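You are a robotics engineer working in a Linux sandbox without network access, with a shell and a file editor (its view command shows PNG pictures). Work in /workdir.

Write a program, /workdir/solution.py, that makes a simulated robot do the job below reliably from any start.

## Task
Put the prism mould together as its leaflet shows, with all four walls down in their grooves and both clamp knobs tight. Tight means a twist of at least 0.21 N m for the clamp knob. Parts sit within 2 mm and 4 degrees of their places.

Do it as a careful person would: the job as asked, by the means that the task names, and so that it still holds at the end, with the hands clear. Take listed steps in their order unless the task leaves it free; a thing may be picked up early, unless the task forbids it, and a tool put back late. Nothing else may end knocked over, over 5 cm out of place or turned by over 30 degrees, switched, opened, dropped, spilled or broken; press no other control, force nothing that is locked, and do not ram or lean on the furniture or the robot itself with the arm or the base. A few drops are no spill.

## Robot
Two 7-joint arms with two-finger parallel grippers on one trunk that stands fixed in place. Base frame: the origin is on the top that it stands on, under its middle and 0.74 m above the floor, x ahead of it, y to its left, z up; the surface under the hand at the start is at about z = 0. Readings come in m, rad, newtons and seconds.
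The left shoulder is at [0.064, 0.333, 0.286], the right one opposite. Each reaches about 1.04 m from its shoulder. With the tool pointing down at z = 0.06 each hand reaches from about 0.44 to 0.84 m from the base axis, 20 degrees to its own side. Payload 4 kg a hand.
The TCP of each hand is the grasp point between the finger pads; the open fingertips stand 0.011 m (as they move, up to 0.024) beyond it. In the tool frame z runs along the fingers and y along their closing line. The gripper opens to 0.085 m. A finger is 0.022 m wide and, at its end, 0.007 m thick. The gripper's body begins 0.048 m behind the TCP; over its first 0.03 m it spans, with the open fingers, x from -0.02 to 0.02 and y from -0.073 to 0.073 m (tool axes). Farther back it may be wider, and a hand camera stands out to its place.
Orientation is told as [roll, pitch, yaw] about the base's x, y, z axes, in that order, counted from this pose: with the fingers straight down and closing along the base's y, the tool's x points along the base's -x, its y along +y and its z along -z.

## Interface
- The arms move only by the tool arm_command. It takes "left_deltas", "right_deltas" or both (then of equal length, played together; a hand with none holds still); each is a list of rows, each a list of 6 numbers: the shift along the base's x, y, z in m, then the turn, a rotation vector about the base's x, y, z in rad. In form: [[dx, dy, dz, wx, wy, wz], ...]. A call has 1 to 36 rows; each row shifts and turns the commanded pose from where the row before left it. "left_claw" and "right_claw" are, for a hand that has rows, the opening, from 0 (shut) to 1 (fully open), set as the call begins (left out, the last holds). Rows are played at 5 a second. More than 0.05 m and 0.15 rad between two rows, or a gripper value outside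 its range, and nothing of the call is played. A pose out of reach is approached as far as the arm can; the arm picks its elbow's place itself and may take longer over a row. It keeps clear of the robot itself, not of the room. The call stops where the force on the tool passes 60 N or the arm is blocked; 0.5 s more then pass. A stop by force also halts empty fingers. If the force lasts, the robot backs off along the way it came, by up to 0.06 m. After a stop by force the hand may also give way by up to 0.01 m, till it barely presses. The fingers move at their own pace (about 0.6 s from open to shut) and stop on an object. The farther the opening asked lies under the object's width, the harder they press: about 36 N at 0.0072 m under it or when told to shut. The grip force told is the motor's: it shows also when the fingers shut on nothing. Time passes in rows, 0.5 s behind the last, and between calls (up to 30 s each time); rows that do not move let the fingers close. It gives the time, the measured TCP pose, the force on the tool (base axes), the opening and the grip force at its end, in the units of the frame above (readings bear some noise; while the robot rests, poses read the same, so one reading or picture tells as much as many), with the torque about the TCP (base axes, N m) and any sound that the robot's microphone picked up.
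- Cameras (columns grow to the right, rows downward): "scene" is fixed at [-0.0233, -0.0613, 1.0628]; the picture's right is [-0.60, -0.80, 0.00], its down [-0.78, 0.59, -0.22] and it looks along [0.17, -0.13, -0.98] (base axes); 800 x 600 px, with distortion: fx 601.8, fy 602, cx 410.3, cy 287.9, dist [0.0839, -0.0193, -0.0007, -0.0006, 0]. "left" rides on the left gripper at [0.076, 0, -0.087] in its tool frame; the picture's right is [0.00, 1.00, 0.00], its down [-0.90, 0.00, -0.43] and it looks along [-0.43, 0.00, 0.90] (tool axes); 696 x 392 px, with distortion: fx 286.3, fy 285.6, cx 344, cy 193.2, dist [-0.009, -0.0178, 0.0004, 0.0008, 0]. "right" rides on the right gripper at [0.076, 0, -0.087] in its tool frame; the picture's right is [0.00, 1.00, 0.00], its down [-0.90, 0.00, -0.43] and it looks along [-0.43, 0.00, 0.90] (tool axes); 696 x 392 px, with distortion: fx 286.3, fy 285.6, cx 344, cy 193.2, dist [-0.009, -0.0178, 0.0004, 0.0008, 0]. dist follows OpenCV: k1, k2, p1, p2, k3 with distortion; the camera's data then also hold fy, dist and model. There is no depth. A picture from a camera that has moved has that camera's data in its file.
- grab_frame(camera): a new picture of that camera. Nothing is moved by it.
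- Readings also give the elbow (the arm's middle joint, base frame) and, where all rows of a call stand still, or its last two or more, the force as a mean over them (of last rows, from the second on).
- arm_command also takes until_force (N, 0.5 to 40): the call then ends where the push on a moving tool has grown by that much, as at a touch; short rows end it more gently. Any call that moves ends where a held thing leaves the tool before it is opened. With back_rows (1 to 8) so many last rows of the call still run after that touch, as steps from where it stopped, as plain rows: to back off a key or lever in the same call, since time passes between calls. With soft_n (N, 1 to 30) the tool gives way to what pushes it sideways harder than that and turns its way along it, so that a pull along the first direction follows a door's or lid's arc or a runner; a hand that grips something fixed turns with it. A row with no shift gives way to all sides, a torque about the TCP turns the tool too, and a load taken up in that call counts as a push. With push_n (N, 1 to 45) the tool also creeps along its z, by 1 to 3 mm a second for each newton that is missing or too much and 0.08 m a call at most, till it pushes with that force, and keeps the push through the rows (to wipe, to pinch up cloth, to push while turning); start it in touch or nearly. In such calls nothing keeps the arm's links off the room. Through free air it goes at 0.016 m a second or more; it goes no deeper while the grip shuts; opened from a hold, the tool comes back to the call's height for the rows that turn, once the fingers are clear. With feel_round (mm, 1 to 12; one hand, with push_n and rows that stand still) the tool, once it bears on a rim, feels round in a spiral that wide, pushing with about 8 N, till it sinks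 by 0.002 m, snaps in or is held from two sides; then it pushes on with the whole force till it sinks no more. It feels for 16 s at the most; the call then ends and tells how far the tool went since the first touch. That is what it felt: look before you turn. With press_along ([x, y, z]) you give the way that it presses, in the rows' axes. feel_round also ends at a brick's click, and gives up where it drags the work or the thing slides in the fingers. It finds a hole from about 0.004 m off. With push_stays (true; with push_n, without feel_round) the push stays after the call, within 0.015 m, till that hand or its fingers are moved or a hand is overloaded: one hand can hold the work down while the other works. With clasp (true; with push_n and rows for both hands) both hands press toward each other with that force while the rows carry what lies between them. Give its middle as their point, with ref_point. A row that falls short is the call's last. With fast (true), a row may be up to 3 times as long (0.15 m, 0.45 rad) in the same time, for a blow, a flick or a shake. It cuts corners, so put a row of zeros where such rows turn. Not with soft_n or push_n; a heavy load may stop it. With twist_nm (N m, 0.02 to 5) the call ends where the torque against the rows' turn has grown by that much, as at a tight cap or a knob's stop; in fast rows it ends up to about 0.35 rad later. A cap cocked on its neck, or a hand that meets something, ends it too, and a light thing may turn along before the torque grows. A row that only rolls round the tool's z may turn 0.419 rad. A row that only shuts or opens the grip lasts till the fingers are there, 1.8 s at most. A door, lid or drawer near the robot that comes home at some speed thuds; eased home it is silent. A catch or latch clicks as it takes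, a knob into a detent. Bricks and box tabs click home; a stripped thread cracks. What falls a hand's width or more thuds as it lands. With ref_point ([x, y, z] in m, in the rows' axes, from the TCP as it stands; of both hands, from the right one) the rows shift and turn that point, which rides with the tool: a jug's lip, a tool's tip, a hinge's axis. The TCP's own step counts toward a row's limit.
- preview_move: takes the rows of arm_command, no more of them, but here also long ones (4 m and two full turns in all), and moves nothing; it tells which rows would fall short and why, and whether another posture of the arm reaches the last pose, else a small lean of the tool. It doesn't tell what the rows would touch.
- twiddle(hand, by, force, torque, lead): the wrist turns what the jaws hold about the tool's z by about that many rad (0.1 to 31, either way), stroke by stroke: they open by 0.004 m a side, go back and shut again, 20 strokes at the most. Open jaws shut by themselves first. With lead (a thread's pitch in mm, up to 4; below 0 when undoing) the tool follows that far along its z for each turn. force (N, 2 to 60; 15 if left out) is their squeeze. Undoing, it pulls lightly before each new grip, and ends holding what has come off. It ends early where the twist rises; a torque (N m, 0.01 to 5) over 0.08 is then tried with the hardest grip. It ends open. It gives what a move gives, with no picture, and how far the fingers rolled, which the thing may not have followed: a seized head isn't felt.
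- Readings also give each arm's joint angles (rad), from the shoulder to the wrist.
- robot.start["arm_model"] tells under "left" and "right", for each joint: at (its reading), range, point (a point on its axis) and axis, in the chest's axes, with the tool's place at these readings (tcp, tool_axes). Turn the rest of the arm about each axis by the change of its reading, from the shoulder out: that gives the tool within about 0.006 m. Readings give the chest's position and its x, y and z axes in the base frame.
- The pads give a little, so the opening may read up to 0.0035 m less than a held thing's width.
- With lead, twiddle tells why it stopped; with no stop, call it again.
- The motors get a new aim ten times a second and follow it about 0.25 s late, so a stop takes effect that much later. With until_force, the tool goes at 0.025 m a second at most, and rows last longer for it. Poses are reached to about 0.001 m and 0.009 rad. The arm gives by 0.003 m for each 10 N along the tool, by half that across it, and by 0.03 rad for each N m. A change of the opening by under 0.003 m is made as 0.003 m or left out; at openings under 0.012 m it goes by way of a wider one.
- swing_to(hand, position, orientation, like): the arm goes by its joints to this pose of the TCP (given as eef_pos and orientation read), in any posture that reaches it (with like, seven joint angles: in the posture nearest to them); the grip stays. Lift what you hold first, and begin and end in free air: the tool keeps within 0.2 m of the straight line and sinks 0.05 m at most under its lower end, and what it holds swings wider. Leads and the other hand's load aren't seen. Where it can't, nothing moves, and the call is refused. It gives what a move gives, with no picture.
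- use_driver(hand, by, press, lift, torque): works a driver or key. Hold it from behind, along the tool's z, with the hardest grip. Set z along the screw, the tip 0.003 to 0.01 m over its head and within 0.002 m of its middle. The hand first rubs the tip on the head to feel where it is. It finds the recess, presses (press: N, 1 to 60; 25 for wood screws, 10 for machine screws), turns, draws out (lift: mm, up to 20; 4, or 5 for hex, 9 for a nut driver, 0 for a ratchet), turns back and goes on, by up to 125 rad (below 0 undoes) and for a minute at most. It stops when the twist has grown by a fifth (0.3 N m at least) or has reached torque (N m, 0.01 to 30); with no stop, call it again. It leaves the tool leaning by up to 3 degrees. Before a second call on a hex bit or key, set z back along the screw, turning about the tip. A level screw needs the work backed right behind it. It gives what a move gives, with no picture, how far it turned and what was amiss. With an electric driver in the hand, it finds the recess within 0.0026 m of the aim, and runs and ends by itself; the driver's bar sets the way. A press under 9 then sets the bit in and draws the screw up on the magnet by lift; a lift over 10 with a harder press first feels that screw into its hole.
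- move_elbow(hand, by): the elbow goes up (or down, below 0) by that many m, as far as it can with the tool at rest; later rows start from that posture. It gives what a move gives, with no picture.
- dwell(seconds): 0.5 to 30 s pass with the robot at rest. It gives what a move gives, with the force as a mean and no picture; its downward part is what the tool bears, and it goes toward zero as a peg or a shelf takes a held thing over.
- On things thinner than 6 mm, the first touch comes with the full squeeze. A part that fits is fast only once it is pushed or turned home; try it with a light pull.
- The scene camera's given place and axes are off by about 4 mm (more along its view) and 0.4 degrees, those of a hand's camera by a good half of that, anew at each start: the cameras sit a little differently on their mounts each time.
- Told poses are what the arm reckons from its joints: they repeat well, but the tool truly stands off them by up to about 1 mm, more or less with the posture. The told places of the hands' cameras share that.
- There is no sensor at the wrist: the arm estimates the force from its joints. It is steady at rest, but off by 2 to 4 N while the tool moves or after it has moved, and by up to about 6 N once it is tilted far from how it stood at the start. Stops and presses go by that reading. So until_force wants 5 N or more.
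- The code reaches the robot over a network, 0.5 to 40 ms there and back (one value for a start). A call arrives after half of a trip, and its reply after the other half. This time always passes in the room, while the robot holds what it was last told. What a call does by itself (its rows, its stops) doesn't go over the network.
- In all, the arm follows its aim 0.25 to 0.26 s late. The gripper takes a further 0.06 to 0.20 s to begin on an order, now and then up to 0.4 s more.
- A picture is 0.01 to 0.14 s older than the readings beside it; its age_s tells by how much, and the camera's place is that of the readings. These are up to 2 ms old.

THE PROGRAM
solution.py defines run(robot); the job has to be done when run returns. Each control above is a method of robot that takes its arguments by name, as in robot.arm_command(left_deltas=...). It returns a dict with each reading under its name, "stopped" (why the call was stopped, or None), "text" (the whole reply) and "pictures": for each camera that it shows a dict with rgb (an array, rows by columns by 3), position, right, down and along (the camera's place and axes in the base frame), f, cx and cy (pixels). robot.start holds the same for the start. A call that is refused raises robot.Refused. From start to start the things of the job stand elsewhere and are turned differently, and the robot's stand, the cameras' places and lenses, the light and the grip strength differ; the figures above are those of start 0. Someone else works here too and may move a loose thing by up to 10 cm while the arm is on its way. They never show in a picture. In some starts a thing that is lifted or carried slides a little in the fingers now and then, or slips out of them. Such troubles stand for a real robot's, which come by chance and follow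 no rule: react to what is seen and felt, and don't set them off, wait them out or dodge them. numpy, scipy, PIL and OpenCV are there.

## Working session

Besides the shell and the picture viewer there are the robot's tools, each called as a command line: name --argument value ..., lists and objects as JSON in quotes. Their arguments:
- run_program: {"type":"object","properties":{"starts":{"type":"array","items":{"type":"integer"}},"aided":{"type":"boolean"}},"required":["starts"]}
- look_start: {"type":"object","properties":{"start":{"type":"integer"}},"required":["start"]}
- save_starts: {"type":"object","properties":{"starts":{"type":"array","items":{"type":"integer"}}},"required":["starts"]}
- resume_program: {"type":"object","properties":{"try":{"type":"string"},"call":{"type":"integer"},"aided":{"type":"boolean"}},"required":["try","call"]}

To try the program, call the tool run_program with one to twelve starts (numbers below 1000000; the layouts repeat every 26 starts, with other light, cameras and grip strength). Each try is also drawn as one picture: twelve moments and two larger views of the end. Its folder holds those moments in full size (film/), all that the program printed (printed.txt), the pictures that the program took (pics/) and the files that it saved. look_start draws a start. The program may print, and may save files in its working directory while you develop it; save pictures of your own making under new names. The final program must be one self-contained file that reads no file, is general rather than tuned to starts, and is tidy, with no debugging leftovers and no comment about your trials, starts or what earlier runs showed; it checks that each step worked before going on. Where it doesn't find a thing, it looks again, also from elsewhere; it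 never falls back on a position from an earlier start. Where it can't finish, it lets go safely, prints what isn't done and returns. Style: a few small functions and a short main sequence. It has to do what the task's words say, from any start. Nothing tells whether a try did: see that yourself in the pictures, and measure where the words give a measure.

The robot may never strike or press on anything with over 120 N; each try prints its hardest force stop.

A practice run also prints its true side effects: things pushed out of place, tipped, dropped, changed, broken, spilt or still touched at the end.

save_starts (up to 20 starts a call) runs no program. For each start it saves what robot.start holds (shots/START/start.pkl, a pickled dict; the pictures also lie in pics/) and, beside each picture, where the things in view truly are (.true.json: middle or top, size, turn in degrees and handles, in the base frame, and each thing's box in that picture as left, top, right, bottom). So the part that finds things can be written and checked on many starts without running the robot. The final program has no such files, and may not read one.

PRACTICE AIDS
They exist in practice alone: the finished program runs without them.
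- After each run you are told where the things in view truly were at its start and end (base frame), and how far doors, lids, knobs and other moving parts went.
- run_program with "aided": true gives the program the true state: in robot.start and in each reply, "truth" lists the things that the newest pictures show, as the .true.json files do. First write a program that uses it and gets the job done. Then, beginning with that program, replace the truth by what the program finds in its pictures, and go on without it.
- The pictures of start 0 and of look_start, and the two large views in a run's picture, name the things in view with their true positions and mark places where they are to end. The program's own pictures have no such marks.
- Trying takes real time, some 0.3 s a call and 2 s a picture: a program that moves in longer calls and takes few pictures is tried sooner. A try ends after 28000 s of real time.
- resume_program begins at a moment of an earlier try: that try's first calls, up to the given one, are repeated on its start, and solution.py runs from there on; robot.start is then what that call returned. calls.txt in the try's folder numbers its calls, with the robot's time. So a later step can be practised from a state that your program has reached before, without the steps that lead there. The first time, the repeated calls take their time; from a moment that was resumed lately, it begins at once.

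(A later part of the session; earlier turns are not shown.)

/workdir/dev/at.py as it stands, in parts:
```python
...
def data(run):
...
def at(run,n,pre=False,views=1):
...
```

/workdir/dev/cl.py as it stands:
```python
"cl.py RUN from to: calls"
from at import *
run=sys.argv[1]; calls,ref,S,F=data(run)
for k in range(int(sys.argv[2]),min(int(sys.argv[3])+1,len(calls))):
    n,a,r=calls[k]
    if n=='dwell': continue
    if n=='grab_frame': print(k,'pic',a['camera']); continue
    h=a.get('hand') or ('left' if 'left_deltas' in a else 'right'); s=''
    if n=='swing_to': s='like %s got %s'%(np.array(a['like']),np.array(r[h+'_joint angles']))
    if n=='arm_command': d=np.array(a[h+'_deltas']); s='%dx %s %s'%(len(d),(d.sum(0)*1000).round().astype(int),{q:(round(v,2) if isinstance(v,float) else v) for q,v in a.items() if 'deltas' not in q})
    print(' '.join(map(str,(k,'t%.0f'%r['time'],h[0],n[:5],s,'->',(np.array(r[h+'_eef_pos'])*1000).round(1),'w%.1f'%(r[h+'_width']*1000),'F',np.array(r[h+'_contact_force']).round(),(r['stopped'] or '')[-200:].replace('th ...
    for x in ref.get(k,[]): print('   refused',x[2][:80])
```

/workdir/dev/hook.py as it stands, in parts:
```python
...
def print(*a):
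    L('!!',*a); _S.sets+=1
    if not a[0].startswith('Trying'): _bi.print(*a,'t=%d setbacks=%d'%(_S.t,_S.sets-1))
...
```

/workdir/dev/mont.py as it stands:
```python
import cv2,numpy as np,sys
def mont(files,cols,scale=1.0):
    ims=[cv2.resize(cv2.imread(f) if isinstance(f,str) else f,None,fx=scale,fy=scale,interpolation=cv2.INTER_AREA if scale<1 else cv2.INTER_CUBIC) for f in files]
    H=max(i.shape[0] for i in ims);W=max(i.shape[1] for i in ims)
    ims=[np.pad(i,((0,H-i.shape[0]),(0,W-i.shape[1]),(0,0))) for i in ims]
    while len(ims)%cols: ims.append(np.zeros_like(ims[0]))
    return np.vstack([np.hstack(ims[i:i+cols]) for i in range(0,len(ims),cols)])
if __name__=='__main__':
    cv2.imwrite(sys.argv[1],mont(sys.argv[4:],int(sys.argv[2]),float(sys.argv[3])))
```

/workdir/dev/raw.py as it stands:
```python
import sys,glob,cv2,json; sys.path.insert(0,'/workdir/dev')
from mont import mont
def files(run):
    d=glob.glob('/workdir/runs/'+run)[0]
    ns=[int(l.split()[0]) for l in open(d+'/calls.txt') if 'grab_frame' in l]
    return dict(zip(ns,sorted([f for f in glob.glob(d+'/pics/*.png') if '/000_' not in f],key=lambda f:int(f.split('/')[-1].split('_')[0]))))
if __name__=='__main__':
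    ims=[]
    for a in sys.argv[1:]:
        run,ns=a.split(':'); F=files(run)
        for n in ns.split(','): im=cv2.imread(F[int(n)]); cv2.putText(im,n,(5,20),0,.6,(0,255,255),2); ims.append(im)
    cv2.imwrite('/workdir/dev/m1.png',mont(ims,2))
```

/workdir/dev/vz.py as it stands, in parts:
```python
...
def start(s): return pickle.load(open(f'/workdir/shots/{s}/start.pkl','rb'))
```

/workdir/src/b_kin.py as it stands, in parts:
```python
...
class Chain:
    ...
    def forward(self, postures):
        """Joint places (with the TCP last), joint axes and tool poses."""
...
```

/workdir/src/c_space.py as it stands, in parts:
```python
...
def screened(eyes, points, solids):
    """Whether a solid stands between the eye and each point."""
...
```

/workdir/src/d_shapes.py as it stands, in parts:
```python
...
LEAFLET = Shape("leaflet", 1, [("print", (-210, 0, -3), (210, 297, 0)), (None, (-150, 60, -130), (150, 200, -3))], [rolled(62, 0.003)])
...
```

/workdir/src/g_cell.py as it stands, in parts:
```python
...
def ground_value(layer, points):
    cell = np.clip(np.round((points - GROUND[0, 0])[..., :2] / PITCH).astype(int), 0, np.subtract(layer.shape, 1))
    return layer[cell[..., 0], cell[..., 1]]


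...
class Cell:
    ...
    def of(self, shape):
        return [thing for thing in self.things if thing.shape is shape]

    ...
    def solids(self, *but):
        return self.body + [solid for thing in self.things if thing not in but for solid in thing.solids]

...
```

```bash
cd /workdir/dev; export OMP_NUM_THREADS=1; sed -n 60,125p ../src/c_space.py; cat > t47.py <<'EOF'
"how much of the loaded travel lies beyond the table / over the leaflet, and how high"
from at import *
import os
tot=np.zeros(5)
for d in sorted(glob.glob('/workdir/runs/0[234]*')):
    run=os.path.basename(d)
    if run[:3] not in sys.argv[1:]: continue
    calls,ref,S,F=data(run); n0=min(n for n in S if any(a['load'] for a in S[n]['arms'])); c=at(run,n0,views=0)
    inner=cv2.erode(c.table,np.ones((5,5))); lf=c.of(LEAFLET)[0]; acc=np.zeros(5); ev=[]; prev=calls[0][2]
    for n,(name,k,r) in enumerate(calls):
        if name in('grab_frame','start') or n-1 not in S: continue
        for arm,a in zip(c.arms,S[n-1]['arms']):
            if a['load']:
                q0,q1=(np.array(x[arm.name+'_joint angles']) for x in (prev,r)); P=arm.chain.forward(np.linspace(q0,q1,20))[2][:,:3,3]; dt=r['time']-prev['time']
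                off=(ground_value(inner,P)==0).mean(); ov=screened(P,P*[1,1,0],lf.solids[:1]).mean()
                acc+=dt*np.array([1,off,ov,(P[:,2]>.2).mean(),(P[:,2]>.3).mean()])
                if off: ev.append(n)
        prev=r
    tot+=acc; print(run,acc.round(0),ev)
print(tot)
EOF
python3 t47.py 026 027
```

```text
              (0, 0, -0.23, 0.044), (0, 0, -0.27, 0.054), (-0.042, 0, -0.098, 0.025), (0.05, 0, -0.12, 0.026)]
    return np.vstack([side, np.multiply(side, [1, -1, 1, 1]), middle])


def swept(balls):
    """Balls that cover the room which these take up in a full roll of the wrist."""
    rings = np.unique(np.c_[norm(balls[:, :2]), 0 * balls[:, 1], balls[:, 2:]].round(4), axis=0)
    return np.vstack([rings @ pose(turn=k * np.pi / 8 * Z) for k in range(16)])


def link_balls(chain, postures):
    """Centres and radii of balls along the upper arm and the forearm."""
    shoulder, elbow, wrist = np.moveaxis(chain.forward(postures)[0][:, [1, 3, 5]], 1, 0)
    centres = np.concatenate([np.linspace(shoulder, elbow, 8, axis=1)[:, 3:], np.linspace(elbow, wrist, 7, axis=1)[:, 1:]], 1)
    return centres, np.array([0.056, 0.056, 0.06, 0.068, 0.075, 0.066, 0.056, 0.05, 0.048, 0.054, 0.06])


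def postures_between(chain, start, goal, count, spread):
    """Random postures around the way from start to goal, many of them with the arm drawn in and all with the hand hanging."""
    share = np.clip(RANDOM.uniform(-0.2, 1.2, (count, 1)) + RANDOM.normal(0, spread / 2, (count, 7)), 0, 1)
    postures = start + share * (goal - start)
    lean, bend = RANDOM.uniform([-0.7, 1.4], [0.3, 2.3], (count, 2)).T
    drawn_in = np.c_[lean, 0 * lean, bend, 0 * lean, np.pi - lean - bend]
    postures[:, 1:6] += np.minimum(RANDOM.uniform(0, 2.5 * spread, (count, 1)), 1) * (drawn_in - postures[:, 1:6])
    postures += RANDOM.normal([0, -0.5, 0, 0, 0, 0, 0], [1, 1, 1, 1, 1, 1, 2], (count, 7)) * RANDOM.uniform(0, spread, (count, 1))
    return postures[(chain.forward(postures)[2][:, 2, 2] < max(spread - 1, -0.5)) & (chain.margin(postures) > 0.05)]


def open_way(cost, passable, tries):
    """The nodes of a cheap way from node 0 to node 1 over passable legs, with its corners cut; empty if none is found."""
    for _ in range(tries):
        onward, way = dijkstra(cost, indices=1, return_predecessors=True)[1], [0]
        while onward[way[-1]] >= 0:
            way.append(onward[way[-1]])
        barred = [leg for leg in itertools.pairwise(way) if not passable(*leg)]
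        for leg in barred:
            cost[leg] = cost[leg[::-1]] = np.inf
        if not barred:
            break
    if barred or way == [0]:
        return []
    short = [0]
    while short[-1] != 1:
        short.append(next(node for node in way[::-1] if passable(short[-1], node)))
    return short


def route(chain, start, goal, clearance):
    """Postures that lead from start to goal in short free swings (a lazy random road map), or None."""
    ends = np.array([start, goal])
    at_ends = clearance(ends) - 0.002

    def free(postures):
        return clearance(postures) >= np.minimum((at_ends + 0.03 * cdist(postures, ends)).min(1), 0.02)

    def steps(a, b, size):
        return np.linspace(a, b, int(np.abs(b - a) @ JOINT_REACH / size) + 2)[1:]

    for count, spread, power in (60, 0.2, 1), (100, 0.35, 2), (250, 0.5, 3), (500, 0.5, 3), (600, 0.7, 3), (800, 1.0, 3):
        nodes = postures_between(chain, start, goal, count, spread)
        nodes = np.vstack([ends, nodes[free(nodes)]])
        cost = cdist(nodes, nodes, "minkowski", p=3, w=JOINT_REACH ** (power - 1)) ** power + 0.1 ** power
        way = open_way(cost, functools.cache(lambda a, b: free(steps(nodes[a], nodes[b], 0.025)).all()), 60 * power)
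        if way:
            return np.vstack([steps(*leg, 1.6) for leg in itertools.pairwise(nodes[way])])
    return None
026_start156 [22.  0.  0.  0.  0.] []
026_start157 [329.   0.   0.   1.   0.] []
026_start159 [323.   0.   0.  33.   0.] []
026_start160 [321.   0.   0.   7.   0.] []
026_start162 [303.   0.   1.   6.   2.] []
026_start163 [356.   0.   0.  10.   0.] []
026_start166 [329.   0.   0.   0.   0.] []
026_start167 [296.   0.   0.   0.   0.] []
026_start168 [304.   0.   2.  17.   8.] []
026_start169 [344.   0.   0.  27.  15.] []
026_start171 [290.   0.   0.   1.   0.] []
026_start172 [717.  11.   2.  68.   3.] [332, 333, 468, 469, 470, 471, 488]
027_start182 [316.   0.   0.   2.   0.] []
027_start183 [362.   7.   2.  22.   8.] [378, 379]
027_start185 [306.   0.   0.   5.   0.] []
027_start187 [308.   0.   0.   7.   0.] []
027_start189 [309.   0.   3.   3.   0.] []
027_start190 [373.   0.   0.  38.   0.] []
027_start191 [309.   0.   0.   5.   0.] []
027_start195 [346.   0.   0.  17.   3.] []
027_start198 [182.   0.   0.   0.   0.] []
027_start201 [305.   0.   0.   0.   0.] []
027_start202 [299.   0.   0.   2.   0.] []
027_start206 [484.   0.   4.  65.  12.] []
[7833.3    17.22   14.09  336.55   49.99]
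```

run_program --starts '[184,186,188,192,193,194,196,197,199,200,203,224]' --aided true

```text
start 184: the program ran to its end; ended at 1221 s after 443 calls; force stops 0; side effects: none; picture: runs/028_start184/film.png
truly, at the start (base frame, m): grooved end plate middle [0.262, -0.353, 0.02], turned -77.0 degrees; grooved end plate middle [0.176, -0.572, 0.02], turned -167.0 degrees; mould wall middle [0.295, 0.229, 0.02], turned -86.0 degrees; mould wall middle [0.353, 0.041, 0.02], turned -173.0 degrees; mould wall middle [0.425, 0.187, 0.02], turned -180.0 degrees; mould wall middle [0.461, 0.064, 0.02], turned -93.0 degrees; clamp knob middle [0.402, -0.56, 0.012], turned 34.0 degrees; clamp knob middle [0.454, -0.313, 0.012], turned 23.0 degrees; prism mould leaflet middle [0.591, -0.16, 0.133], turned -89.0 degrees; mortar prism middle [0.65, 0.296, 0.02], turned -85.0 degrees; knob peg block middle [0.312, -0.519, 0.013], turned -114.0 degrees; prism mould base middle [0.305, -0.12, 0.014], turned -90.0 degrees; mortar prism middle [0.65, 0.358, 0.02], turned -92.0 degrees
truly, at the end (base frame, m): grooved end plate middle [0.305, -0.22, 0.03], turned -90.0 degrees; grooved end plate middle [0.305, -0.02, 0.03], turned 90.0 degrees; mould wall middle [0.229, -0.12, 0.03], turned -90.0 degrees; mould wall middle [0.329, -0.121, 0.03], turned 90.0 degrees; mould wall middle [0.38, -0.12, 0.03], turned 90.0 degrees; mould wall middle [0.28, -0.121, 0.03], turned -90.0 degrees; clamp knob middle [0.305, -0.225, 0.047], turned -180.0 degrees; knob peg block middle [0.312, -0.519, 0.013], turned -114.0 degrees
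The mould is assembled and both knobs are tight. t=1220 setbacks=2

start 186: the program ran to its end; ended at 1178 s after 417 calls; force stops 0; side effects: none; picture: runs/028_start186/film.png
truly, at the start (base frame, m): grooved end plate middle [0.371, -0.377, 0.02], turned 83.0 degrees; grooved end plate middle [0.431, -0.462, 0.02], turned 76.0 degrees; mould wall middle [0.124, -0.118, 0.02], turned -107.0 degrees; mould wall middle [0.299, 0.158, 0.02], turned 153.0 degrees; mould wall middle [0.33, 0.015, 0.02], turned -1.0 degrees; mould wall middle [0.447, 0.17, 0.02], turned 59.0 degrees; clamp knob middle [0.159, -0.288, 0.012], turned -104.0 degrees; clamp knob middle [0.167, -0.432, 0.012], turned 9.0 degrees; prism mould leaflet middle [0.64, -0.172, 0.133], turned -89.0 degrees; knob peg block middle [0.305, -0.56, 0.013], turned -90.0 degrees; prism mould base middle [0.305, -0.17, 0.014], turned -90.0 degrees; mortar prism middle [0.65, 0.246, 0.02], turned -85.0 degrees
truly, at the end (base frame, m): grooved end plate middle [0.305, -0.269, 0.03], turned -90.0 degrees; grooved end plate middle [0.305, -0.07, 0.03], turned 90.0 degrees; mould wall middle [0.281, -0.17, 0.03], turned -90.0 degrees; mould wall middle [0.33, -0.169, 0.03], turned 90.0 degrees; mould wall middle [0.38, -0.17, 0.03], turned 90.0 degrees; mould wall middle [0.23, -0.17, 0.03], turned 90.0 degrees; clamp knob middle [0.305, -0.275, 0.047], turned -179.0 degrees; clamp knob middle [0.305, -0.065, 0.047], turned -36.0 degrees; knob peg block middle [0.305, -0.56, 0.013], turned -90.0 degrees
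The mould is assembled and both knobs are tight. t=1178 setbacks=0

start 188: the program ran to its end; ended at 1155 s after 399 calls; force stops 0; side effects: none; picture: runs/028_start188/film.png
truly, at the start (base frame, m): grooved end plate middle [0.198, -0.393, 0.02], turned -90.0 degrees; grooved end plate middle [0.236, -0.503, 0.02], turned -72.0 degrees; mould wall middle [0.076, -0.146, 0.02], turned -166.0 degrees; mould wall middle [0.21, 0.028, 0.02], turned -111.0 degrees; mould wall middle [0.31, 0.108, 0.02], turned 84.0 degrees; mould wall middle [0.426, 0.051, 0.02], turned 83.0 degrees; clamp knob middle [0.362, -0.707, 0.012], turned -37.0 degrees; clamp knob middle [0.399, -0.687, 0.012], turned 54.0 degrees; prism mould base middle [0.305, -0.22, 0.014], turned -90.0 degrees; prism mould leaflet middle [0.608, -0.195, 0.133], turned -94.0 degrees; knob peg block middle [0.312, -0.651, 0.013], turned -101.0 degrees; mortar prism middle [0.65, 0.196, 0.02], turned -85.0 degrees
truly, at the end (base frame, m): grooved end plate middle [0.306, -0.32, 0.03], turned -90.0 degrees; grooved end plate middle [0.305, -0.12, 0.03], turned 90.0 degrees; mould wall middle [0.381, -0.22, 0.03], turned -90.0 degrees; mould wall middle [0.281, -0.22, 0.03], turned -90.0 degrees; mould wall middle [0.231, -0.221, 0.03], turned 90.0 degrees; mould wall middle [0.331, -0.22, 0.03], turned 90.0 degrees; clamp knob middle [0.305, -0.115, 0.047], turned 146.0 degrees; clamp knob middle [0.305, -0.325, 0.047], turned 145.0 degrees; knob peg block middle [0.311, -0.651, 0.013], turned -101.0 degrees
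The mould is assembled and both knobs are tight. t=1154 setbacks=0

start 192: the program ran to its end; ended at 1252 s after 463 calls; force stops 0; side effects: none; picture: runs/028_start192/film.png
truly, at the start (base frame, m): grooved end plate middle [0.315, -0.225, 0.02], turned 86.0 degrees; grooved end plate middle [0.401, -0.333, 0.02], turned -82.0 degrees; mould wall middle [0.122, 0.129, 0.02], turned 70.0 degrees; mould wall middle [0.325, 0.336, 0.02], turned -96.0 degrees; mould wall middle [0.268, 0.179, 0.02], turned 34.0 degrees; mould wall middle [0.452, 0.279, 0.02], turned 48.0 degrees; clamp knob middle [0.458, -0.167, 0.012], turned 7.0 degrees; prism mould leaflet middle [0.638, 0.028, 0.133], turned -89.0 degrees; prism mould base middle [0.305, -0.02, 0.014], turned -90.0 degrees; knob peg block middle [0.293, -0.437, 0.013], turned -69.0 degrees
truly, at the end (base frame, m): grooved end plate middle [0.305, -0.12, 0.03], turned -90.0 degrees; grooved end plate middle [0.305, 0.08, 0.03], turned 89.0 degrees; mould wall middle [0.23, -0.019, 0.03], turned 90.0 degrees; mould wall middle [0.28, -0.02, 0.03], turned 90.0 degrees; mould wall middle [0.33, -0.02, 0.03], turned -90.0 degrees; mould wall middle [0.38, -0.02, 0.03], turned -90.0 degrees; clamp knob middle [0.305, -0.125, 0.047], turned 8.0 degrees; clamp knob middle [0.305, 0.085, 0.047], turned -36.0 degrees
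The mould is assembled and both knobs are tight. t=1251 setbacks=2

start 193: the program ran to its end; ended at 1193 s after 421 calls; force stops 0; side effects: none; picture: runs/028_start193/film.png
truly, at the start (base frame, m): grooved end plate middle [0.261, 0.21, 0.02], turned 48.0 degrees; grooved end plate middle [0.159, -0.149, 0.02], turned 179.0 degrees; mould wall middle [0.635, 0.218, 0.02], turned 178.0 degrees; mould wall middle [0.754, 0.072, 0.02], turned 158.0 degrees; mould wall middle [0.71, -0.032, 0.02], turned -167.0 degrees; mould wall middle [0.718, -0.159, 0.02], turned -2.0 degrees; clamp knob middle [0.411, 0.175, 0.012], turned 72.0 degrees; clamp knob middle [0.0, -0.086, 0.012], turned -122.0 degrees; prism mould base middle [0.48, -0.005, 0.014], turned 180.0 degrees; prism mould leaflet middle [0.573, -0.324, 0.133], turned 174.0 degrees
truly, at the end (base frame, m): grooved end plate middle [0.58, -0.005, 0.03], turned 0.0 degrees; grooved end plate middle [0.38, -0.005, 0.03], turned -180.0 degrees; mould wall middle [0.48, -0.08, 0.03], turned 180.0 degrees; mould wall middle [0.48, 0.02, 0.03], turned -180.0 degrees; mould wall middle [0.479, -0.03, 0.03], turned -180.0 degrees; mould wall middle [0.48, 0.07, 0.03], turned 0.0 degrees; clamp knob middle [0.375, -0.005, 0.047], turned 3.0 degrees; clamp knob middle [0.585, -0.005, 0.047], turned -35.0 degrees
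The mould is assembled and both knobs are tight. t=1193 setbacks=1

start 194: the program ran to its end; ended at 1177 s after 421 calls; force stops 0; side effects: none; picture: runs/028_start194/film.png
truly, at the start (base frame, m): grooved end plate middle [0.371, -0.213, 0.02], turned 2.0 degrees; grooved end plate middle [0.21, -0.475, 0.02], turned -76.0 degrees; mould wall middle [0.021, 0.222, 0.02], turned 10.0 degrees; mould wall middle [0.154, 0.417, 0.02], turned -177.0 degrees; mould wall middle [0.395, 0.074, 0.02], turned 83.0 degrees; mould wall middle [0.349, 0.316, 0.02], turned 56.0 degrees; clamp knob middle [0.104, -0.154, 0.012], turned 105.0 degrees; clamp knob middle [0.211, -0.25, 0.012], turned -161.0 degrees; prism mould leaflet middle [0.526, -0.013, 0.133], turned -90.0 degrees; prism mould base middle [0.255, 0.03, 0.014], turned -90.0 degrees; knob peg block middle [0.255, -0.36, 0.013], turned -90.0 degrees; mortar prism middle [0.6, 0.446, 0.02], turned -85.0 degrees
truly, at the end (base frame, m): grooved end plate middle [0.255, 0.13, 0.03], turned 90.0 degrees; grooved end plate middle [0.255, -0.069, 0.03], turned -89.0 degrees; mould wall middle [0.28, 0.031, 0.03], turned -90.0 degrees; mould wall middle [0.18, 0.031, 0.03], turned 90.0 degrees; mould wall middle [0.33, 0.031, 0.03], turned 90.0 degrees; mould wall middle [0.23, 0.031, 0.03], turned -90.0 degrees; clamp knob middle [0.255, -0.075, 0.047], turned -54.0 degrees; clamp knob middle [0.255, 0.135, 0.047], turned 6.0 degrees
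The mould is assembled and both knobs are tight. t=1177 setbacks=0

start 196: the program ran to its end; ended at 1140 s after 397 calls; force stops 0; side effects: none; picture: runs/028_start196/film.png
truly, at the start (base frame, m): grooved end plate middle [0.279, -0.211, 0.02], turned 82.0 degrees; grooved end plate middle [0.29, -0.322, 0.02], turned -103.0 degrees; mould wall middle [0.426, 0.219, 0.02], turned 92.0 degrees; mould wall middle [0.129, -0.007, 0.02], turned 86.0 degrees; mould wall middle [0.359, 0.258, 0.02], turned 115.0 degrees; mould wall middle [0.234, 0.2, 0.02], turned 42.0 degrees; clamp knob middle [0.192, -0.421, 0.012], turned 163.0 degrees; clamp knob middle [0.138, -0.127, 0.012], turned 124.0 degrees; prism mould leaflet middle [0.591, -0.11, 0.133], turned -93.0 degrees; knob peg block middle [0.305, -0.41, 0.013], turned -90.0 degrees; prism mould base middle [0.305, -0.02, 0.014], turned -90.0 degrees
truly, at the end (base frame, m): grooved end plate middle [0.305, -0.12, 0.03], turned -90.0 degrees; grooved end plate middle [0.305, 0.08, 0.03], turned 89.0 degrees; mould wall middle [0.38, -0.021, 0.03], turned 90.0 degrees; mould wall middle [0.23, -0.02, 0.03], turned 90.0 degrees; mould wall middle [0.331, -0.021, 0.03], turned 90.0 degrees; mould wall middle [0.28, -0.019, 0.03], turned -90.0 degrees; clamp knob middle [0.305, 0.085, 0.047], turned 52.0 degrees; clamp knob middle [0.305, -0.125, 0.047], turned 52.0 degrees
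The mould is assembled and both knobs are tight. t=1140 setbacks=0

start 197: the program ran to its end; ended at 1101 s after 388 calls; force stops 0; side effects: none; picture: runs/028_start197/film.png
truly, at the start (base frame, m): grooved end plate middle [0.128, -0.083, 0.02], turned 157.0 degrees; grooved end plate middle [0.456, -0.508, 0.02], turned -36.0 degrees; mould wall middle [0.326, 0.186, 0.02], turned -68.0 degrees; mould wall middle [0.213, 0.11, 0.02], turned -121.0 degrees; mould wall middle [0.528, 0.24, 0.02], turned 91.0 degrees; mould wall middle [0.389, 0.135, 0.02], turned -92.0 degrees; clamp knob middle [0.153, -0.329, 0.012], turned -175.0 degrees; clamp knob middle [0.052, -0.449, 0.012], turned -141.0 degrees; prism mould leaflet middle [0.6, -0.179, 0.133], turned -96.0 degrees; mortar prism middle [0.65, 0.296, 0.02], turned -85.0 degrees; prism mould base middle [0.305, -0.12, 0.014], turned -90.0 degrees; mortar prism middle [0.65, 0.358, 0.02], turned -92.0 degrees
truly, at the end (base frame, m): grooved end plate middle [0.305, -0.219, 0.03], turned -90.0 degrees; grooved end plate middle [0.305, -0.02, 0.03], turned 89.0 degrees; mould wall middle [0.33, -0.12, 0.03], turned -90.0 degrees; mould wall middle [0.231, -0.12, 0.03], turned -90.0 degrees; mould wall middle [0.38, -0.12, 0.03], turned 90.0 degrees; mould wall middle [0.28, -0.12, 0.03], turned -90.0 degrees; clamp knob middle [0.305, -0.015, 0.047], turned 2.0 degrees; clamp knob middle [0.305, -0.225, 0.047], turned -177.0 degrees; knob peg block middle [0.172, -0.466, 0.013], turned -93.0 degrees
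The mould is assembled and both knobs are tight. t=1101 setbacks=0

start 199: the program ran to its end; ended at 1801 s after 760 calls; force stops 0; side effects: none; picture: runs/028_start199/film.png
truly, at the start (base frame, m): grooved end plate middle [0.339, 0.02, 0.02], turned -21.0 degrees; grooved end plate middle [0.545, 0.16, 0.02], turned 95.0 degrees; mould wall middle [0.708, 0.259, 0.02], turned -71.0 degrees; mould wall middle [0.843, 0.107, 0.02], turned 124.0 degrees; mould wall middle [0.635, -0.155, 0.02], turned 18.0 degrees; mould wall middle [0.793, -0.104, 0.02], turned 53.0 degrees; clamp knob middle [0.172, 0.119, 0.012], turned 172.0 degrees; clamp knob middle [0.099, -0.024, 0.012], turned -162.0 degrees; knob peg block middle [0.232, 0.049, 0.013], turned 179.0 degrees; prism mould base middle [0.58, -0.005, 0.014], turned 180.0 degrees; prism mould leaflet middle [0.643, -0.329, 0.133], turned 177.0 degrees
truly, at the end (base frame, m): grooved end plate middle [0.48, -0.005, 0.03], turned -179.0 degrees; grooved end plate middle [0.68, -0.006, 0.03], turned 0.0 degrees; mould wall middle [0.58, -0.031, 0.03], turned 180.0 degrees; mould wall middle [0.581, 0.019, 0.03], turned 180.0 degrees; mould wall middle [0.58, -0.08, 0.03], turned 0.0 degrees; mould wall middle [0.581, 0.07, 0.03], turned 0.0 degrees; clamp knob middle [0.475, -0.005, 0.047], turned 53.0 degrees; clamp knob middle [0.685, -0.005, 0.047], turned -174.0 degrees
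The mould is assembled and both knobs are tight. t=1801 setbacks=10

start 200: the program ran to its end; ended at 1213 s after 426 calls; force stops 0; side effects: none; picture: runs/028_start200/film.png
truly, at the start (base frame, m): grooved end plate middle [0.273, -0.488, 0.02], turned 119.0 degrees; grooved end plate middle [0.398, -0.394, 0.02], turned 3.0 degrees; mould wall middle [0.018, -0.087, 0.02], turned 10.0 degrees; mould wall middle [0.188, 0.006, 0.02], turned -77.0 degrees; mould wall middle [0.405, -0.195, 0.02], turned -79.0 degrees; mould wall middle [0.386, 0.049, 0.02], turned -34.0 degrees; clamp knob middle [0.256, -0.745, 0.012], turned -130.0 degrees; clamp knob middle [0.402, -0.623, 0.012], turned 5.0 degrees; prism mould leaflet middle [0.545, -0.304, 0.133], turned -89.0 degrees; knob peg block middle [0.255, -0.66, 0.013], turned -90.0 degrees; mortar prism middle [0.6, 0.146, 0.02], turned -85.0 degrees; prism mould base middle [0.255, -0.27, 0.014], turned -90.0 degrees; mortar prism middle [0.6, 0.208, 0.02], turned -92.0 degrees
truly, at the end (base frame, m): grooved end plate middle [0.255, -0.17, 0.03], turned 89.0 degrees; grooved end plate middle [0.255, -0.37, 0.03], turned -90.0 degrees; mould wall middle [0.18, -0.27, 0.03], turned -90.0 degrees; mould wall middle [0.23, -0.27, 0.03], turned -90.0 degrees; mould wall middle [0.33, -0.271, 0.03], turned -90.0 degrees; mould wall middle [0.28, -0.271, 0.03], turned 90.0 degrees; clamp knob middle [0.255, -0.165, 0.047], turned 8.0 degrees; clamp knob middle [0.255, -0.375, 0.047], turned 94.0 degrees; knob peg block middle [0.255, -0.66, 0.013], turned -90.0 degrees
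The mould is assembled and both knobs are tight. t=1212 setbacks=1

start 203: the program ran to its end; ended at 1191 s after 409 calls; force stops 0; side effects: none; picture: runs/028_start203/film.png
truly, at the start (base frame, m): grooved end plate middle [0.212, -0.444, 0.02], turned 66.0 degrees; grooved end plate middle [0.488, -0.499, 0.02], turned -96.0 degrees; mould wall middle [0.165, -0.164, 0.02], turned -78.0 degrees; mould wall middle [0.277, 0.136, 0.02], turned -61.0 degrees; mould wall middle [0.222, -0.01, 0.02], turned -163.0 degrees; mould wall middle [0.405, 0.055, 0.02], turned -134.0 degrees; clamp knob middle [0.18, -0.534, 0.012], turned 79.0 degrees; clamp knob middle [0.454, -0.321, 0.012], turned -9.0 degrees; prism mould leaflet middle [0.629, -0.132, 0.133], turned -96.0 degrees; knob peg block middle [0.305, -0.61, 0.013], turned -90.0 degrees; prism mould base middle [0.305, -0.22, 0.014], turned -90.0 degrees; mortar prism middle [0.65, 0.196, 0.02], turned -85.0 degrees; mortar prism middle [0.65, 0.258, 0.02], turned -92.0 degrees
truly, at the end (base frame, m): grooved end plate middle [0.305, -0.32, 0.03], turned -90.0 degrees; grooved end plate middle [0.305, -0.12, 0.03], turned 89.0 degrees; mould wall middle [0.23, -0.22, 0.03], turned -90.0 degrees; mould wall middle [0.33, -0.22, 0.03], turned -90.0 degrees; mould wall middle [0.38, -0.22, 0.03], turned -90.0 degrees; mould wall middle [0.28, -0.22, 0.03], turned -90.0 degrees; clamp knob middle [0.305, -0.325, 0.047], turned -125.0 degrees; clamp knob middle [0.305, -0.115, 0.047], turned 140.0 degrees; knob peg block middle [0.305, -0.61, 0.013], turned -90.0 degrees
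The mould is assembled and both knobs are tight. t=1190 setbacks=0

start 224: the program ran to its end; ended at 1664 s after 635 calls; force stops 0; side effects: none; picture: runs/028_start224/film.png
truly, at the start (base frame, m): grooved end plate middle [0.229, 0.008, 0.02], turned -149.0 degrees; grooved end plate middle [0.177, -0.064, 0.02], turned -129.0 degrees; mould wall middle [0.443, 0.339, 0.02], turned -30.0 degrees; mould wall middle [0.213, 0.409, 0.02], turned 61.0 degrees; mould wall middle [0.443, 0.472, 0.02], turned -76.0 degrees; mould wall middle [0.609, 0.308, 0.02], turned -73.0 degrees; clamp knob middle [0.044, -0.145, 0.012], turned 77.0 degrees; clamp knob middle [0.113, 0.135, 0.012], turned 166.0 degrees; prism mould leaflet middle [0.576, -0.041, 0.133], turned -141.0 degrees; prism mould base middle [0.343, 0.194, 0.014], turned -135.0 degrees; knob peg block middle [0.136, -0.173, 0.013], turned -138.0 degrees
truly, at the end (base frame, m): grooved end plate middle [0.413, 0.265, 0.03], turned 46.0 degrees; grooved end plate middle [0.272, 0.124, 0.03], turned -135.0 degrees; mould wall middle [0.395, 0.14, 0.03], turned -136.0 degrees; mould wall middle [0.29, 0.247, 0.03], turned 45.0 degrees; mould wall middle [0.325, 0.212, 0.03], turned -135.0 degrees; mould wall middle [0.361, 0.177, 0.03], turned 45.0 degrees; clamp knob middle [0.269, 0.12, 0.047], turned 93.0 degrees; clamp knob middle [0.417, 0.269, 0.047], turned 141.0 degrees
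The mould is assembled and both knobs are tight. t=1664 setbacks=6
```

```bash
cd /workdir/dev; cp -r ../src ../keep/src028; ./sb 028 | grep -B1 '|'
```

```text
== 028_start184
246 left arm did not get there: stopped (left hand): held thing left tool |301 right arm was stopped: stopped in row 5 (right hand): held thing left tool |443 The mould is assembled and both knobs are tight.
--
== 028_start192
40 base or leaflet was not found. |115 end plate is not where it was. |463 The mould is assembled and both knobs are tight.
== 028_start193
120 left arm did not get there: stopped (left hand): held thing left tool |421 The mould is assembled and both knobs are tight.
--
== 028_start199
94 right arm was stopped: stopped in row 4 (right hand): held thing left tool |144 left arm did not get there: stopped (left hand): held thing left tool x2 |206 right arm did not get there: stopped (right hand): held thing left tool |226 left arm was stopped: stopped in row 5 (left hand): held thing left tool |296 left arm was stopped: stopped in row 3 (left hand): held thing left tool |429 right arm was stopped: stopped in row 4 (right hand): held thing left tool |524 wall did not go in. |548 left arm was stopped: stopped in row 5 (left hand): held thing left tool |565 left arm was stopped: stopped in row 4 (left hand): held thing left tool |758 The mould is assembled and both knobs are tight.
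== 028_start200
342 right arm did not get there: stopped (right hand): held thing left tool |426 The mould is assembled and both knobs are tight.
--
== 028_start224
259 wall did not go in. x6 |634 The mould is assembled and both knobs are tight.
```

```bash
cd /workdir/dev; export OMP_NUM_THREADS=1; for r in 028_start224 028_start199; do grep -B3 -E "did not go in|inserted" ../runs/$r/log.txt | grep -E "inspect.*wall|base|touch|!!" | sed 's/  */ /g;s/\[ /[/g' | cut -c1-175 | awk -v r=$r '(r=="028_start224" && $1>150 && $1<500) || (r=="028_start199" && $1>515 && $1<526)'; done
```

```text
159 326 inspect [0.03 0. -0.09 0.36 0.17 0.03] 0.01 wall at [395.1 140.9 78.6] yaw 44.7 tilt 0.2 | err [0.1 -0.1 0.6] yaw -135.0 tilt 0
159 326 base 0.79 base at [343. 194.2 5.2] yaw -135.3 tilt 0.0 | err [0. 0.2 -8.8] yaw -135.0 tilt 0
163 347 touch [-0.3 -0.98 12.07 -2.09 -1.13 -1.81] [-1.7 -1.5 -0.8]
189 388 inspect [0. -0.04 0.03 -0.21 -0.58 1.09] 0.01 wall at [359.4 176.4 78.3] yaw 44.8 tilt 0.2 | err [0.4 0.4 0.3] yaw 45.0 tilt 0
189 388 base 0.83 base at [343. 194.4 5.1] yaw -135.3 tilt 0.0 | err [0. 0.4 -8.8] yaw -135.0 tilt 0
193 409 touch [0.35 0.03 12.1 1.22 3.08 1.03] [0.7 0.7 -2.2]
222 451 inspect [-0. -0.06 -0. 0.01 -0.24 2.2 ] 0.01 wall at [324.3 212.5 77.9] yaw -135.2 tilt 0.1 | err [0.3 0.5 -0.1] yaw -135.0 tilt 0
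222 451 base 0.69 base at [343. 194.2 5.1] yaw -135.3 tilt 0.0 | err [0. 0.2 -8.8] yaw -135.0 tilt 0
226 472 touch [-0.29 0.26 11.66 -1.16 2.89 3.47] [0.5 -0.2 -4. ]
255 514 inspect [0.02 -0.08 -0.06 0.12 0.62 2.26] 0.01 wall at [289.1 247.5 78.3] yaw -135.5 tilt 0.2 | err [0.1 -0.5 0.3] yaw 45.0 tilt 0
255 514 base 0.63 base at [343. 194.2 5.2] yaw -135.3 tilt 0.0 | err [-0. 0.2 -8.8] yaw -135.0 tilt 0
259 533 touch [-0.61 -0.66 42.32 1.54 -1.14 0. ] [-0.8 -0.4 -2.8]
259 533 !! Trying again: the wall did not go in.
293 587 inspect [-0.04 -0.04 -0.02 0.13 -0.38 1.62] 0.01 wall at [289.1 247.9 78.5] yaw 44.5 tilt 0.3 | err [0.1 -0.1 0.5] yaw 45.0 tilt 0
293 587 base 0.51 base at [343.1 194.1 5.2] yaw -135.3 tilt 0.0 | err [0.1 0.1 -8.8] yaw -135.0 tilt 0
297 606 touch [-0.93 0.83 43.08 -5.93 3.98 -3.99] [-0.9 -0.2 -4. ]
297 606 !! Trying again: the wall did not go in.
332 665 inspect [-0.02 -0.02 -0.02 -0. -0.14 1.68] 0.01 wall at [288.8 247.3 78.7] yaw 44.7 tilt 0.4 | err [-0.2 0.3 0.7] yaw 45.0 tilt 0
332 665 base 0.49 base at [342.9 194.2 5.2] yaw -135.3 tilt 0.0 | err [-0.1 0.2 -8.8] yaw -135.0 tilt 0
336 684 touch [0.72 1.34 33.88 5.54 -1.64 0.12] [3. 2.2 -5. ]
336 684 !! Trying again: the wall did not go in.
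370 750 inspect [0. 0.05 -0. -0.23 -0.02 1.19] 0.01 wall at [289.2 247.2 78. ] yaw 44.8 tilt 0.1 | err [-1.8 -1.8 0. ] yaw -135.0 tilt 0
370 750 base 0.35 base at [342.9 194.1 5.1] yaw -135.3 tilt 0.0 | err [-0.1 0.1 -8.8] yaw -135.0 tilt 0
374 768 touch [-0.32 0.38 36.74 6.28 0.82 1.29] [-0.4 -1.4 -2.8]
374 768 !! Trying again: the wall did not go in.
414 840 inspect [-0.09 0.04 0.04 0.12 -0.6 1.32] 0.01 wall at [288.7 247.6 78.5] yaw 44.5 tilt 0.1 | err [-0.3 -0.4 -0.5] yaw 45.0 tilt 0
414 840 base 0.65 base at [342.8 194.1 5.2] yaw -135.3 tilt 0.0 | err [-0.2 0.1 -8.8] yaw -135.0 tilt 0
418 858 touch [0.4 0.5 41.98 3.91 -4.81 1.41] [1.5 -0.6 -4.4]
418 858 !! Trying again: the wall did not go in.
454 928 inspect [0.11 -0.2 0.02 0.38 0.5 2.22] 0.01 wall at [288.7 247.8 77.7] yaw 44.5 tilt 0.1 | err [0.7 0.8 0.7] yaw 45.0 tilt 0
454 928 base 0.54 base at [343. 194. 5.2] yaw -135.3 tilt 0.0 | err [-0. 0. -8.8] yaw -135.0 tilt 0
458 946 touch [0.02 0.19 43.68 1.94 2.62 0.6 ] [-0.4 0.2 -4.4]
458 946 !! Trying again: the wall did not go in.
498 1038 inspect [-0.02 0.03 0.04 -0.07 0.17 0.05] 0.01 wall at [289.1 246.6 77.9] yaw -135.3 tilt 0.2 | err [-0.9 -0.4 -0.1] yaw 45.0 tilt 0
498 1038 base 0.25 base at [342. 193.6 5.2] yaw -135.2 tilt 0.0 | err [-1. -0.4 -8.8] yaw -135.0 tilt 0
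520 988 inspect [-0.01 -0.22 0.01 0.27 0.12 3.07] 0.01 wall at [579.5 68.9 77.6] yaw 0.0 tilt 0.2 | err [1.5 -0.1 5.6] yaw 0.0 tilt 1
520 988 base 0.46 base at [580.3 -5.5 5.2] yaw 180.0 tilt 0.0 | err [0.3 -0.5 -8.8] yaw 180.0 tilt 0
524 1009 touch [-0.09 -0.35 17.73 0.28 0.82 1.18] [-1. -1.2 1.1]
524 1009 !! Trying again: the wall did not go in.
```

```bash
cd /workdir/dev; export OMP_NUM_THREADS=1; cat > t48.py <<'EOF'
from at import *
run=sys.argv[1]; calls,ref,S,F=data(run); last=None
for n in sorted(F):
    if n<int(sys.argv[2]) or n>int(sys.argv[3]): continue
    tr=calls[n][2].get('truth') or []
    s=[(t['name'][:9],(np.array(t['centre'])*1000).round().astype(int).tolist(),int(t['yaw']),t.get('tilt')) for t in tr if 'plate' in t['name']]
    if len(s)==2 and sorted(s)!=last: last=sorted(s); print(n,last)
EOF
python3 t48.py 028_start224 100 520; python3 cl.py 028_start224 226 230 | cut -c1-200;  python3 cl.py 028_start224 256 261 | cut -c1-200; python3 at.py 028_start224:233,255,264,293
```

```text
105 [('grooved e', [177, -64, 20], -129, 0), ('grooved e', [414, 265, 30], 45, 0)]
123 [('grooved e', [177, -65, 107], -129, 0), ('grooved e', [414, 265, 30], 45, 0)]
126 [('grooved e', [271, 124, 130], -135, 0), ('grooved e', [414, 265, 30], 45, 0)]
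130 [('grooved e', [271, 124, 55], -135, 0), ('grooved e', [414, 265, 30], 45, 0)]
137 [('grooved e', [272, 124, 30], -135, 0), ('grooved e', [414, 265, 30], 45, 0)]
167 [('grooved e', [273, 124, 30], -136, 0), ('grooved e', [414, 264, 30], 46, 0)]
200 [('grooved e', [272, 124, 30], -136, 0), ('grooved e', [413, 265, 30], 46, 0)]
340 [('grooved e', [272, 124, 30], -135, 0), ('grooved e', [413, 265, 30], 46, 0)]
378 [('grooved e', [272, 124, 30], -136, 0), ('grooved e', [413, 265, 30], 46, 0)]
422 [('grooved e', [272, 124, 30], -135, 0), ('grooved e', [413, 265, 30], 46, 0)]
462 [('grooved e', [272, 124, 30], -136, 0), ('grooved e', [413, 265, 30], 46, 0)]
506 [('grooved e', [272, 124, 30], -135, 0), ('grooved e', [413, 265, 30], 46, 0)]
226 t472 l arm_c 24x [0 0 -46 0 0 0] {'until_force': 12} -> [329.7 217. 49.9] w10.0 F [0. -0. -4.] stopped in row 22 (left hand): TOUCH
227 t474 l arm_c 5x [-2 -2 0 0 0 0] {'until_force': 10} -> [329.4 216.8 50. ] w10.0 F [3. 4. -3.] 
228 t476 l arm_c 10x [5 5 0 0 0 0] {'until_force': 10} -> [329.9 217.5 49.9] w10.0 F [-2. -6. -2.] 
229 t478 l arm_c 5x [-2 -2 0 0 0 0] {'until_force': 10} -> [330. 217.4 49.9] w10.0 F [1. 1. -1.] 
230 t479 l arm_c 1x [0 0 0 0 0 0] {'left_claw': 0.35} -> [330. 217.4 50. ] w30.5 F [1. 1. 0.] 
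256 t515 l arm_c 1x [1 0 -6 0 1 0] {} -> [296.1 253.4 90.9] w10.0 F [0. -0. -4.] 
257 t523 l arm_c 36x [1 1 -5 0 0 0] {} -> [295.2 253.7 87.4] w10.0 F [-1. -5. 0.] 
258 t531 l arm_c 36x [-1 -1 -3 0 0 0] {} -> [294.8 253. 85. ] w10.0 F [0. -6. 4.] 
259 t533 l arm_c 23x [0 0 -46 0 0 0] {'until_force': 12} -> [295.3 252.9 79. ] w10.0 F [-1. -0. -3.] stopped in row 6 (left hand): TOUCH
260 t538 l arm_c 7x [0 0 121 0 0 0] {'until_force': 20} -> [296.1 254.1 200.8] w10.0 F [1. 0. -5.] 
261 t539 r swing like [-1.3 0.05 0. 1.55 0. 1.4 -1.48] got [-1.2 0.04 0.11 1.55 -0.01 1.4 -1.46] -> [163. -694.9 390.1] w31.5 F [1. -1. 1.] 
```

View /workdir/dev/m1.png

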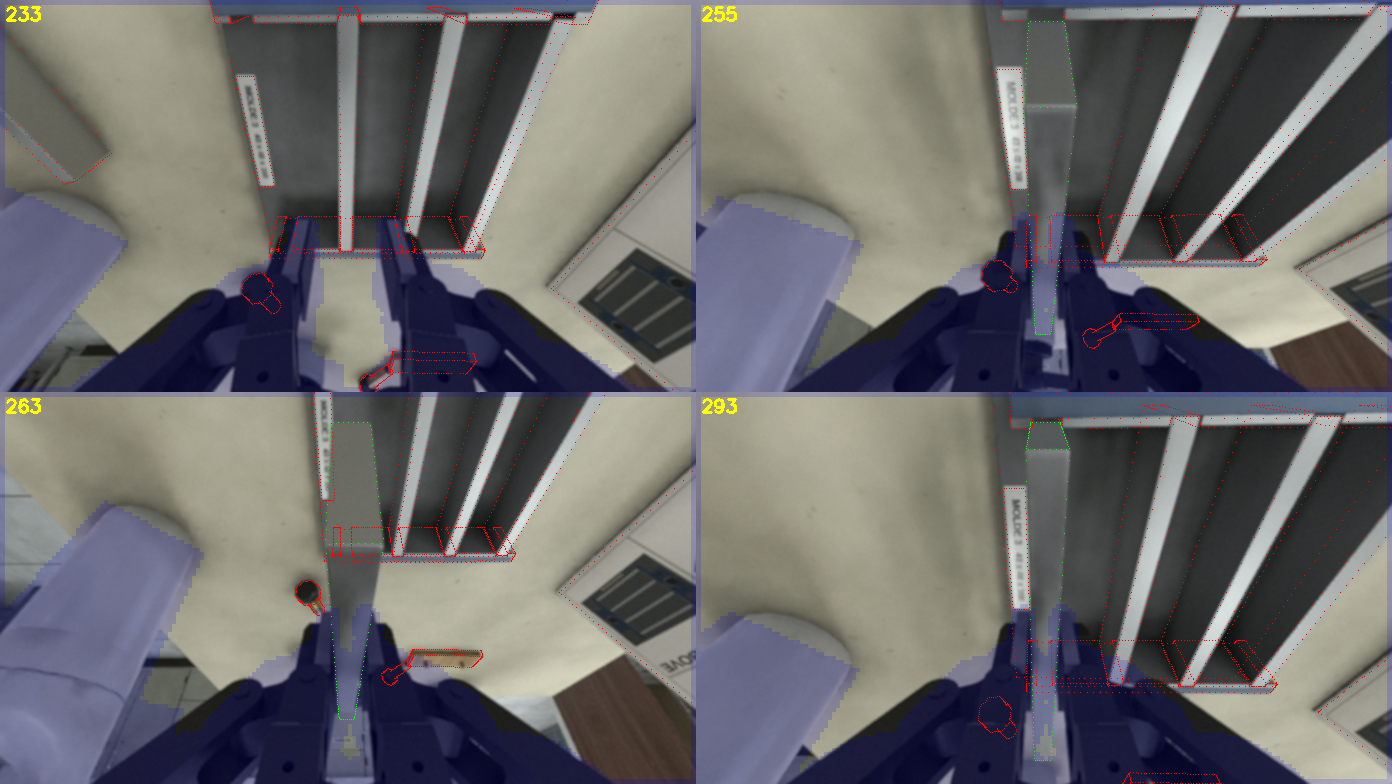

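```bash
cd /workdir; cat > solution.py <<'EOF'
import numpy as np
def run(robot):
    d=np.array([-1,-1,0])/2**.5
    def show(tag,r):
        t=robot.grab_frame(camera='scene').get('truth') or []
        print(tag,(np.array(r['left_eef_pos'])*1000).round(1),r['left_contact_force'],(r['stopped'] or '')[:18],[(x['name'][:4],(np.array(x['centre'][:2])*1000).round().astype(int).tolist(),x['yaw'],x.get('tilt')) for x in t if 'plate' in x['name'] or 'base' in x['name']])
    show('0',robot.dwell(seconds=.5)); p0=np.array(robot.start['left_eef_pos']); aim=0.
    for goal in (.006,-.006,.008,-.008,.011,-.011,0):
        n=int(np.ceil(abs(goal-aim)/.001)); r=robot.arm_command(left_deltas=[[*(d*(goal-aim)/n),0,0,0]]*n,until_force=16)
        aim=(np.array(r['left_eef_pos'])-p0)@d if r['stopped'] else goal
        show(goal,r)
EOF
```

```text
(no output)
```

resume_program --try "028_start224" --call 226 --aided true

```text
start 224: the program ran to its end; ended at 492 s after 16 calls; force stops 0; side effects: pm wall2 is still touched; picture: runs/029_start224/film.png
truly, at the start (base frame, m): grooved end plate middle [0.229, 0.008, 0.02], turned -149.0 degrees; grooved end plate middle [0.177, -0.064, 0.02], turned -129.0 degrees; mould wall middle [0.443, 0.339, 0.02], turned -30.0 degrees; mould wall middle [0.213, 0.409, 0.02], turned 61.0 degrees; mould wall middle [0.443, 0.472, 0.02], turned -76.0 degrees; mould wall middle [0.609, 0.308, 0.02], turned -73.0 degrees; clamp knob middle [0.044, -0.145, 0.012], turned 77.0 degrees; clamp knob middle [0.113, 0.135, 0.012], turned 166.0 degrees; prism mould leaflet middle [0.576, -0.041, 0.133], turned -141.0 degrees; prism mould base middle [0.343, 0.194, 0.014], turned -135.0 degrees; knob peg block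 middle [0.136, -0.173, 0.013], turned -138.0 degrees
truly, at the end (base frame, m): grooved end plate middle [0.413, 0.265, 0.03], turned 46.0 degrees; grooved end plate middle [0.272, 0.124, 0.03], turned -136.0 degrees; mould wall middle [0.395, 0.14, 0.03], turned -136.0 degrees; mould wall middle [0.213, 0.409, 0.02], turned 61.0 degrees; mould wall middle [0.325, 0.213, 0.03], turned -135.0 degrees; mould wall middle [0.361, 0.177, 0.03], turned 45.0 degrees; clamp knob middle [0.044, -0.145, 0.012], turned 77.0 degrees; clamp knob middle [0.113, 0.135, 0.012], turned 166.0 degrees; prism mould base middle [0.343, 0.194, 0.014], turned -135.0 degrees; prism mould leaflet middle [0.576, -0.041, 0.133], turned -141.0 degrees; knob peg block middle [0.136, -0.173, 0.013], turned -138.0 degrees
0 [329.7 217.3  50.1] [-0.2, -0.3, -3.0]  [('groo', [413, 265], 46.0, 0), ('groo', [272, 124], -136.0, 0), ('pris', [343, 194], -135.0, 0)]
0.006 [329.4 216.8  50.6] [7.2, 7.9, -3.7]  [('groo', [413, 265], 46.0, 0), ('groo', [272, 124], -135.0, 0), ('pris', [343, 194], -135.0, 0)]
-0.006 [330.  217.8  50.1] [-4.6, -9.9, -2.2]  [('groo', [413, 265], 45.0, 0), ('groo', [272, 124], -136.0, 0), ('pris', [343, 194], -135.0, 0)]
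0.008 [329.4 216.   50.4] [8.3, 11.5, -4.4]  [('groo', [413, 265], 46.0, 0), ('groo', [272, 124], -135.0, 0), ('pris', [343, 194], -135.0, 0)]
-0.008 [329.7 217.7  50.4] [1.2, -1.2, -5.4] stopped in row 16  [('groo', [413, 265], 46.0, 0), ('groo', [272, 124], -136.0, 0), ('pris', [343, 194], -135.0, 0)]
0.011 [329.5 216.5  50.4] [2.7, 0.6, -5.3] stopped in row 11  [('groo', [413, 265], 46.0, 0), ('groo', [272, 124], -135.0, 0), ('pris', [343, 194], -135.0, 0)]
-0.011 [330.  217.3  50.2] [0.8, -0.1, -5.2] stopped in row 11  [('groo', [413, 265], 46.0, 0), ('groo', [272, 124], -136.0, 0), ('pris', [343, 194], -135.0, 0)]
0 [329.9 217.2  49.9] [1.5, 0.0, -4.7]  [('groo', [413, 265], 46.0, 0), ('groo', [272, 124], -136.0, 0), ('pris', [343, 194], -135.0, 0)]
```

```bash
cd /workdir; sed -n 159,164p runs/028_start224/calls.txt; cat > solution.py <<'EOF'
import numpy as np
A=np.array([[1,-1,0],[1,1,0],[0,0,2**.5]])/2**.5
def old():
    s=np.linspace(0,1,73)[:,None]
    w=np.clip(np.sin(2*np.pi*s*[3.5,9])*[1.5,1],[-.8,-1],[.8,1])*np.interp(s,[0,.1,.8,1],[0,.0018,.003,.002])
    return np.c_[w,-.008*s**.7]
def new():
    s=np.linspace(0,1,109)[:,None]
    w=np.clip(np.sin(2*np.pi*s*[5,13.5])*[1.2,1],[-.6,-1],[.6,1])*np.interp(s,[0,.07,.45,.6,1],[0,.0018,.003,.003,.0012])
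    return np.c_[w,-.0105*s**.7]
def run(robot):
    def go(v,yaw=0,n=3,**k): return robot.arm_command(left_deltas=[[*(A@v/n),0,0,yaw/n]]*n,**k)
    P=lambda r:np.array(r['left_eef_pos'])@A*1000
    p0=P(robot.start)
    for dx,dy,yaw in (0,0,0),(1,0,-.3),(-1,0,-.3),(1,.5,.9),(-1,-.5,.9),(0,1,.3),(0,-1,.3):
        out=[]
        for f in new,old:
            o=np.array([dx,dy,0])/1000; go(o,np.radians(yaw)); W=f()
            for part in np.split(np.diff(W@A.T,axis=0),len(W)//36): r=robot.arm_command(left_deltas=np.c_[part,0*part].tolist())
            r=go(np.array([0,0,-.03-W[-1,2]]),n=6); c=P(r)-p0
            a=P(go(np.array([.0045,0,0]),n=5))[0]-p0[0]; b=P(go(np.array([-.009,0,0]),n=9))[0]-p0[0]; go(np.array([.0045,0,0]))
            go(np.array([0,0,.03]),n=5); go(-o,-np.radians(yaw))
            out.append('%s at %s F %s range %.1f %.1f'%(f.__name__,c.round(1),(np.array(r['left_contact_force'])@A).round(),b,a))
        print(dx,dy,yaw,*out,sep=' | ')
    print([(x['name'][:4],(np.array(x['centre'])*1000).round().astype(int).tolist(),x['yaw'],x.get('tilt')) for x in robot.grab_frame(camera='left')['truth']])
EOF
```

```text
159 326.2 s grab_frame
160 327.3 s arm_command
161 335.0 s arm_command
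162 342.8 s arm_command
163 347.4 s arm_command
164 348.6 s arm_command
```

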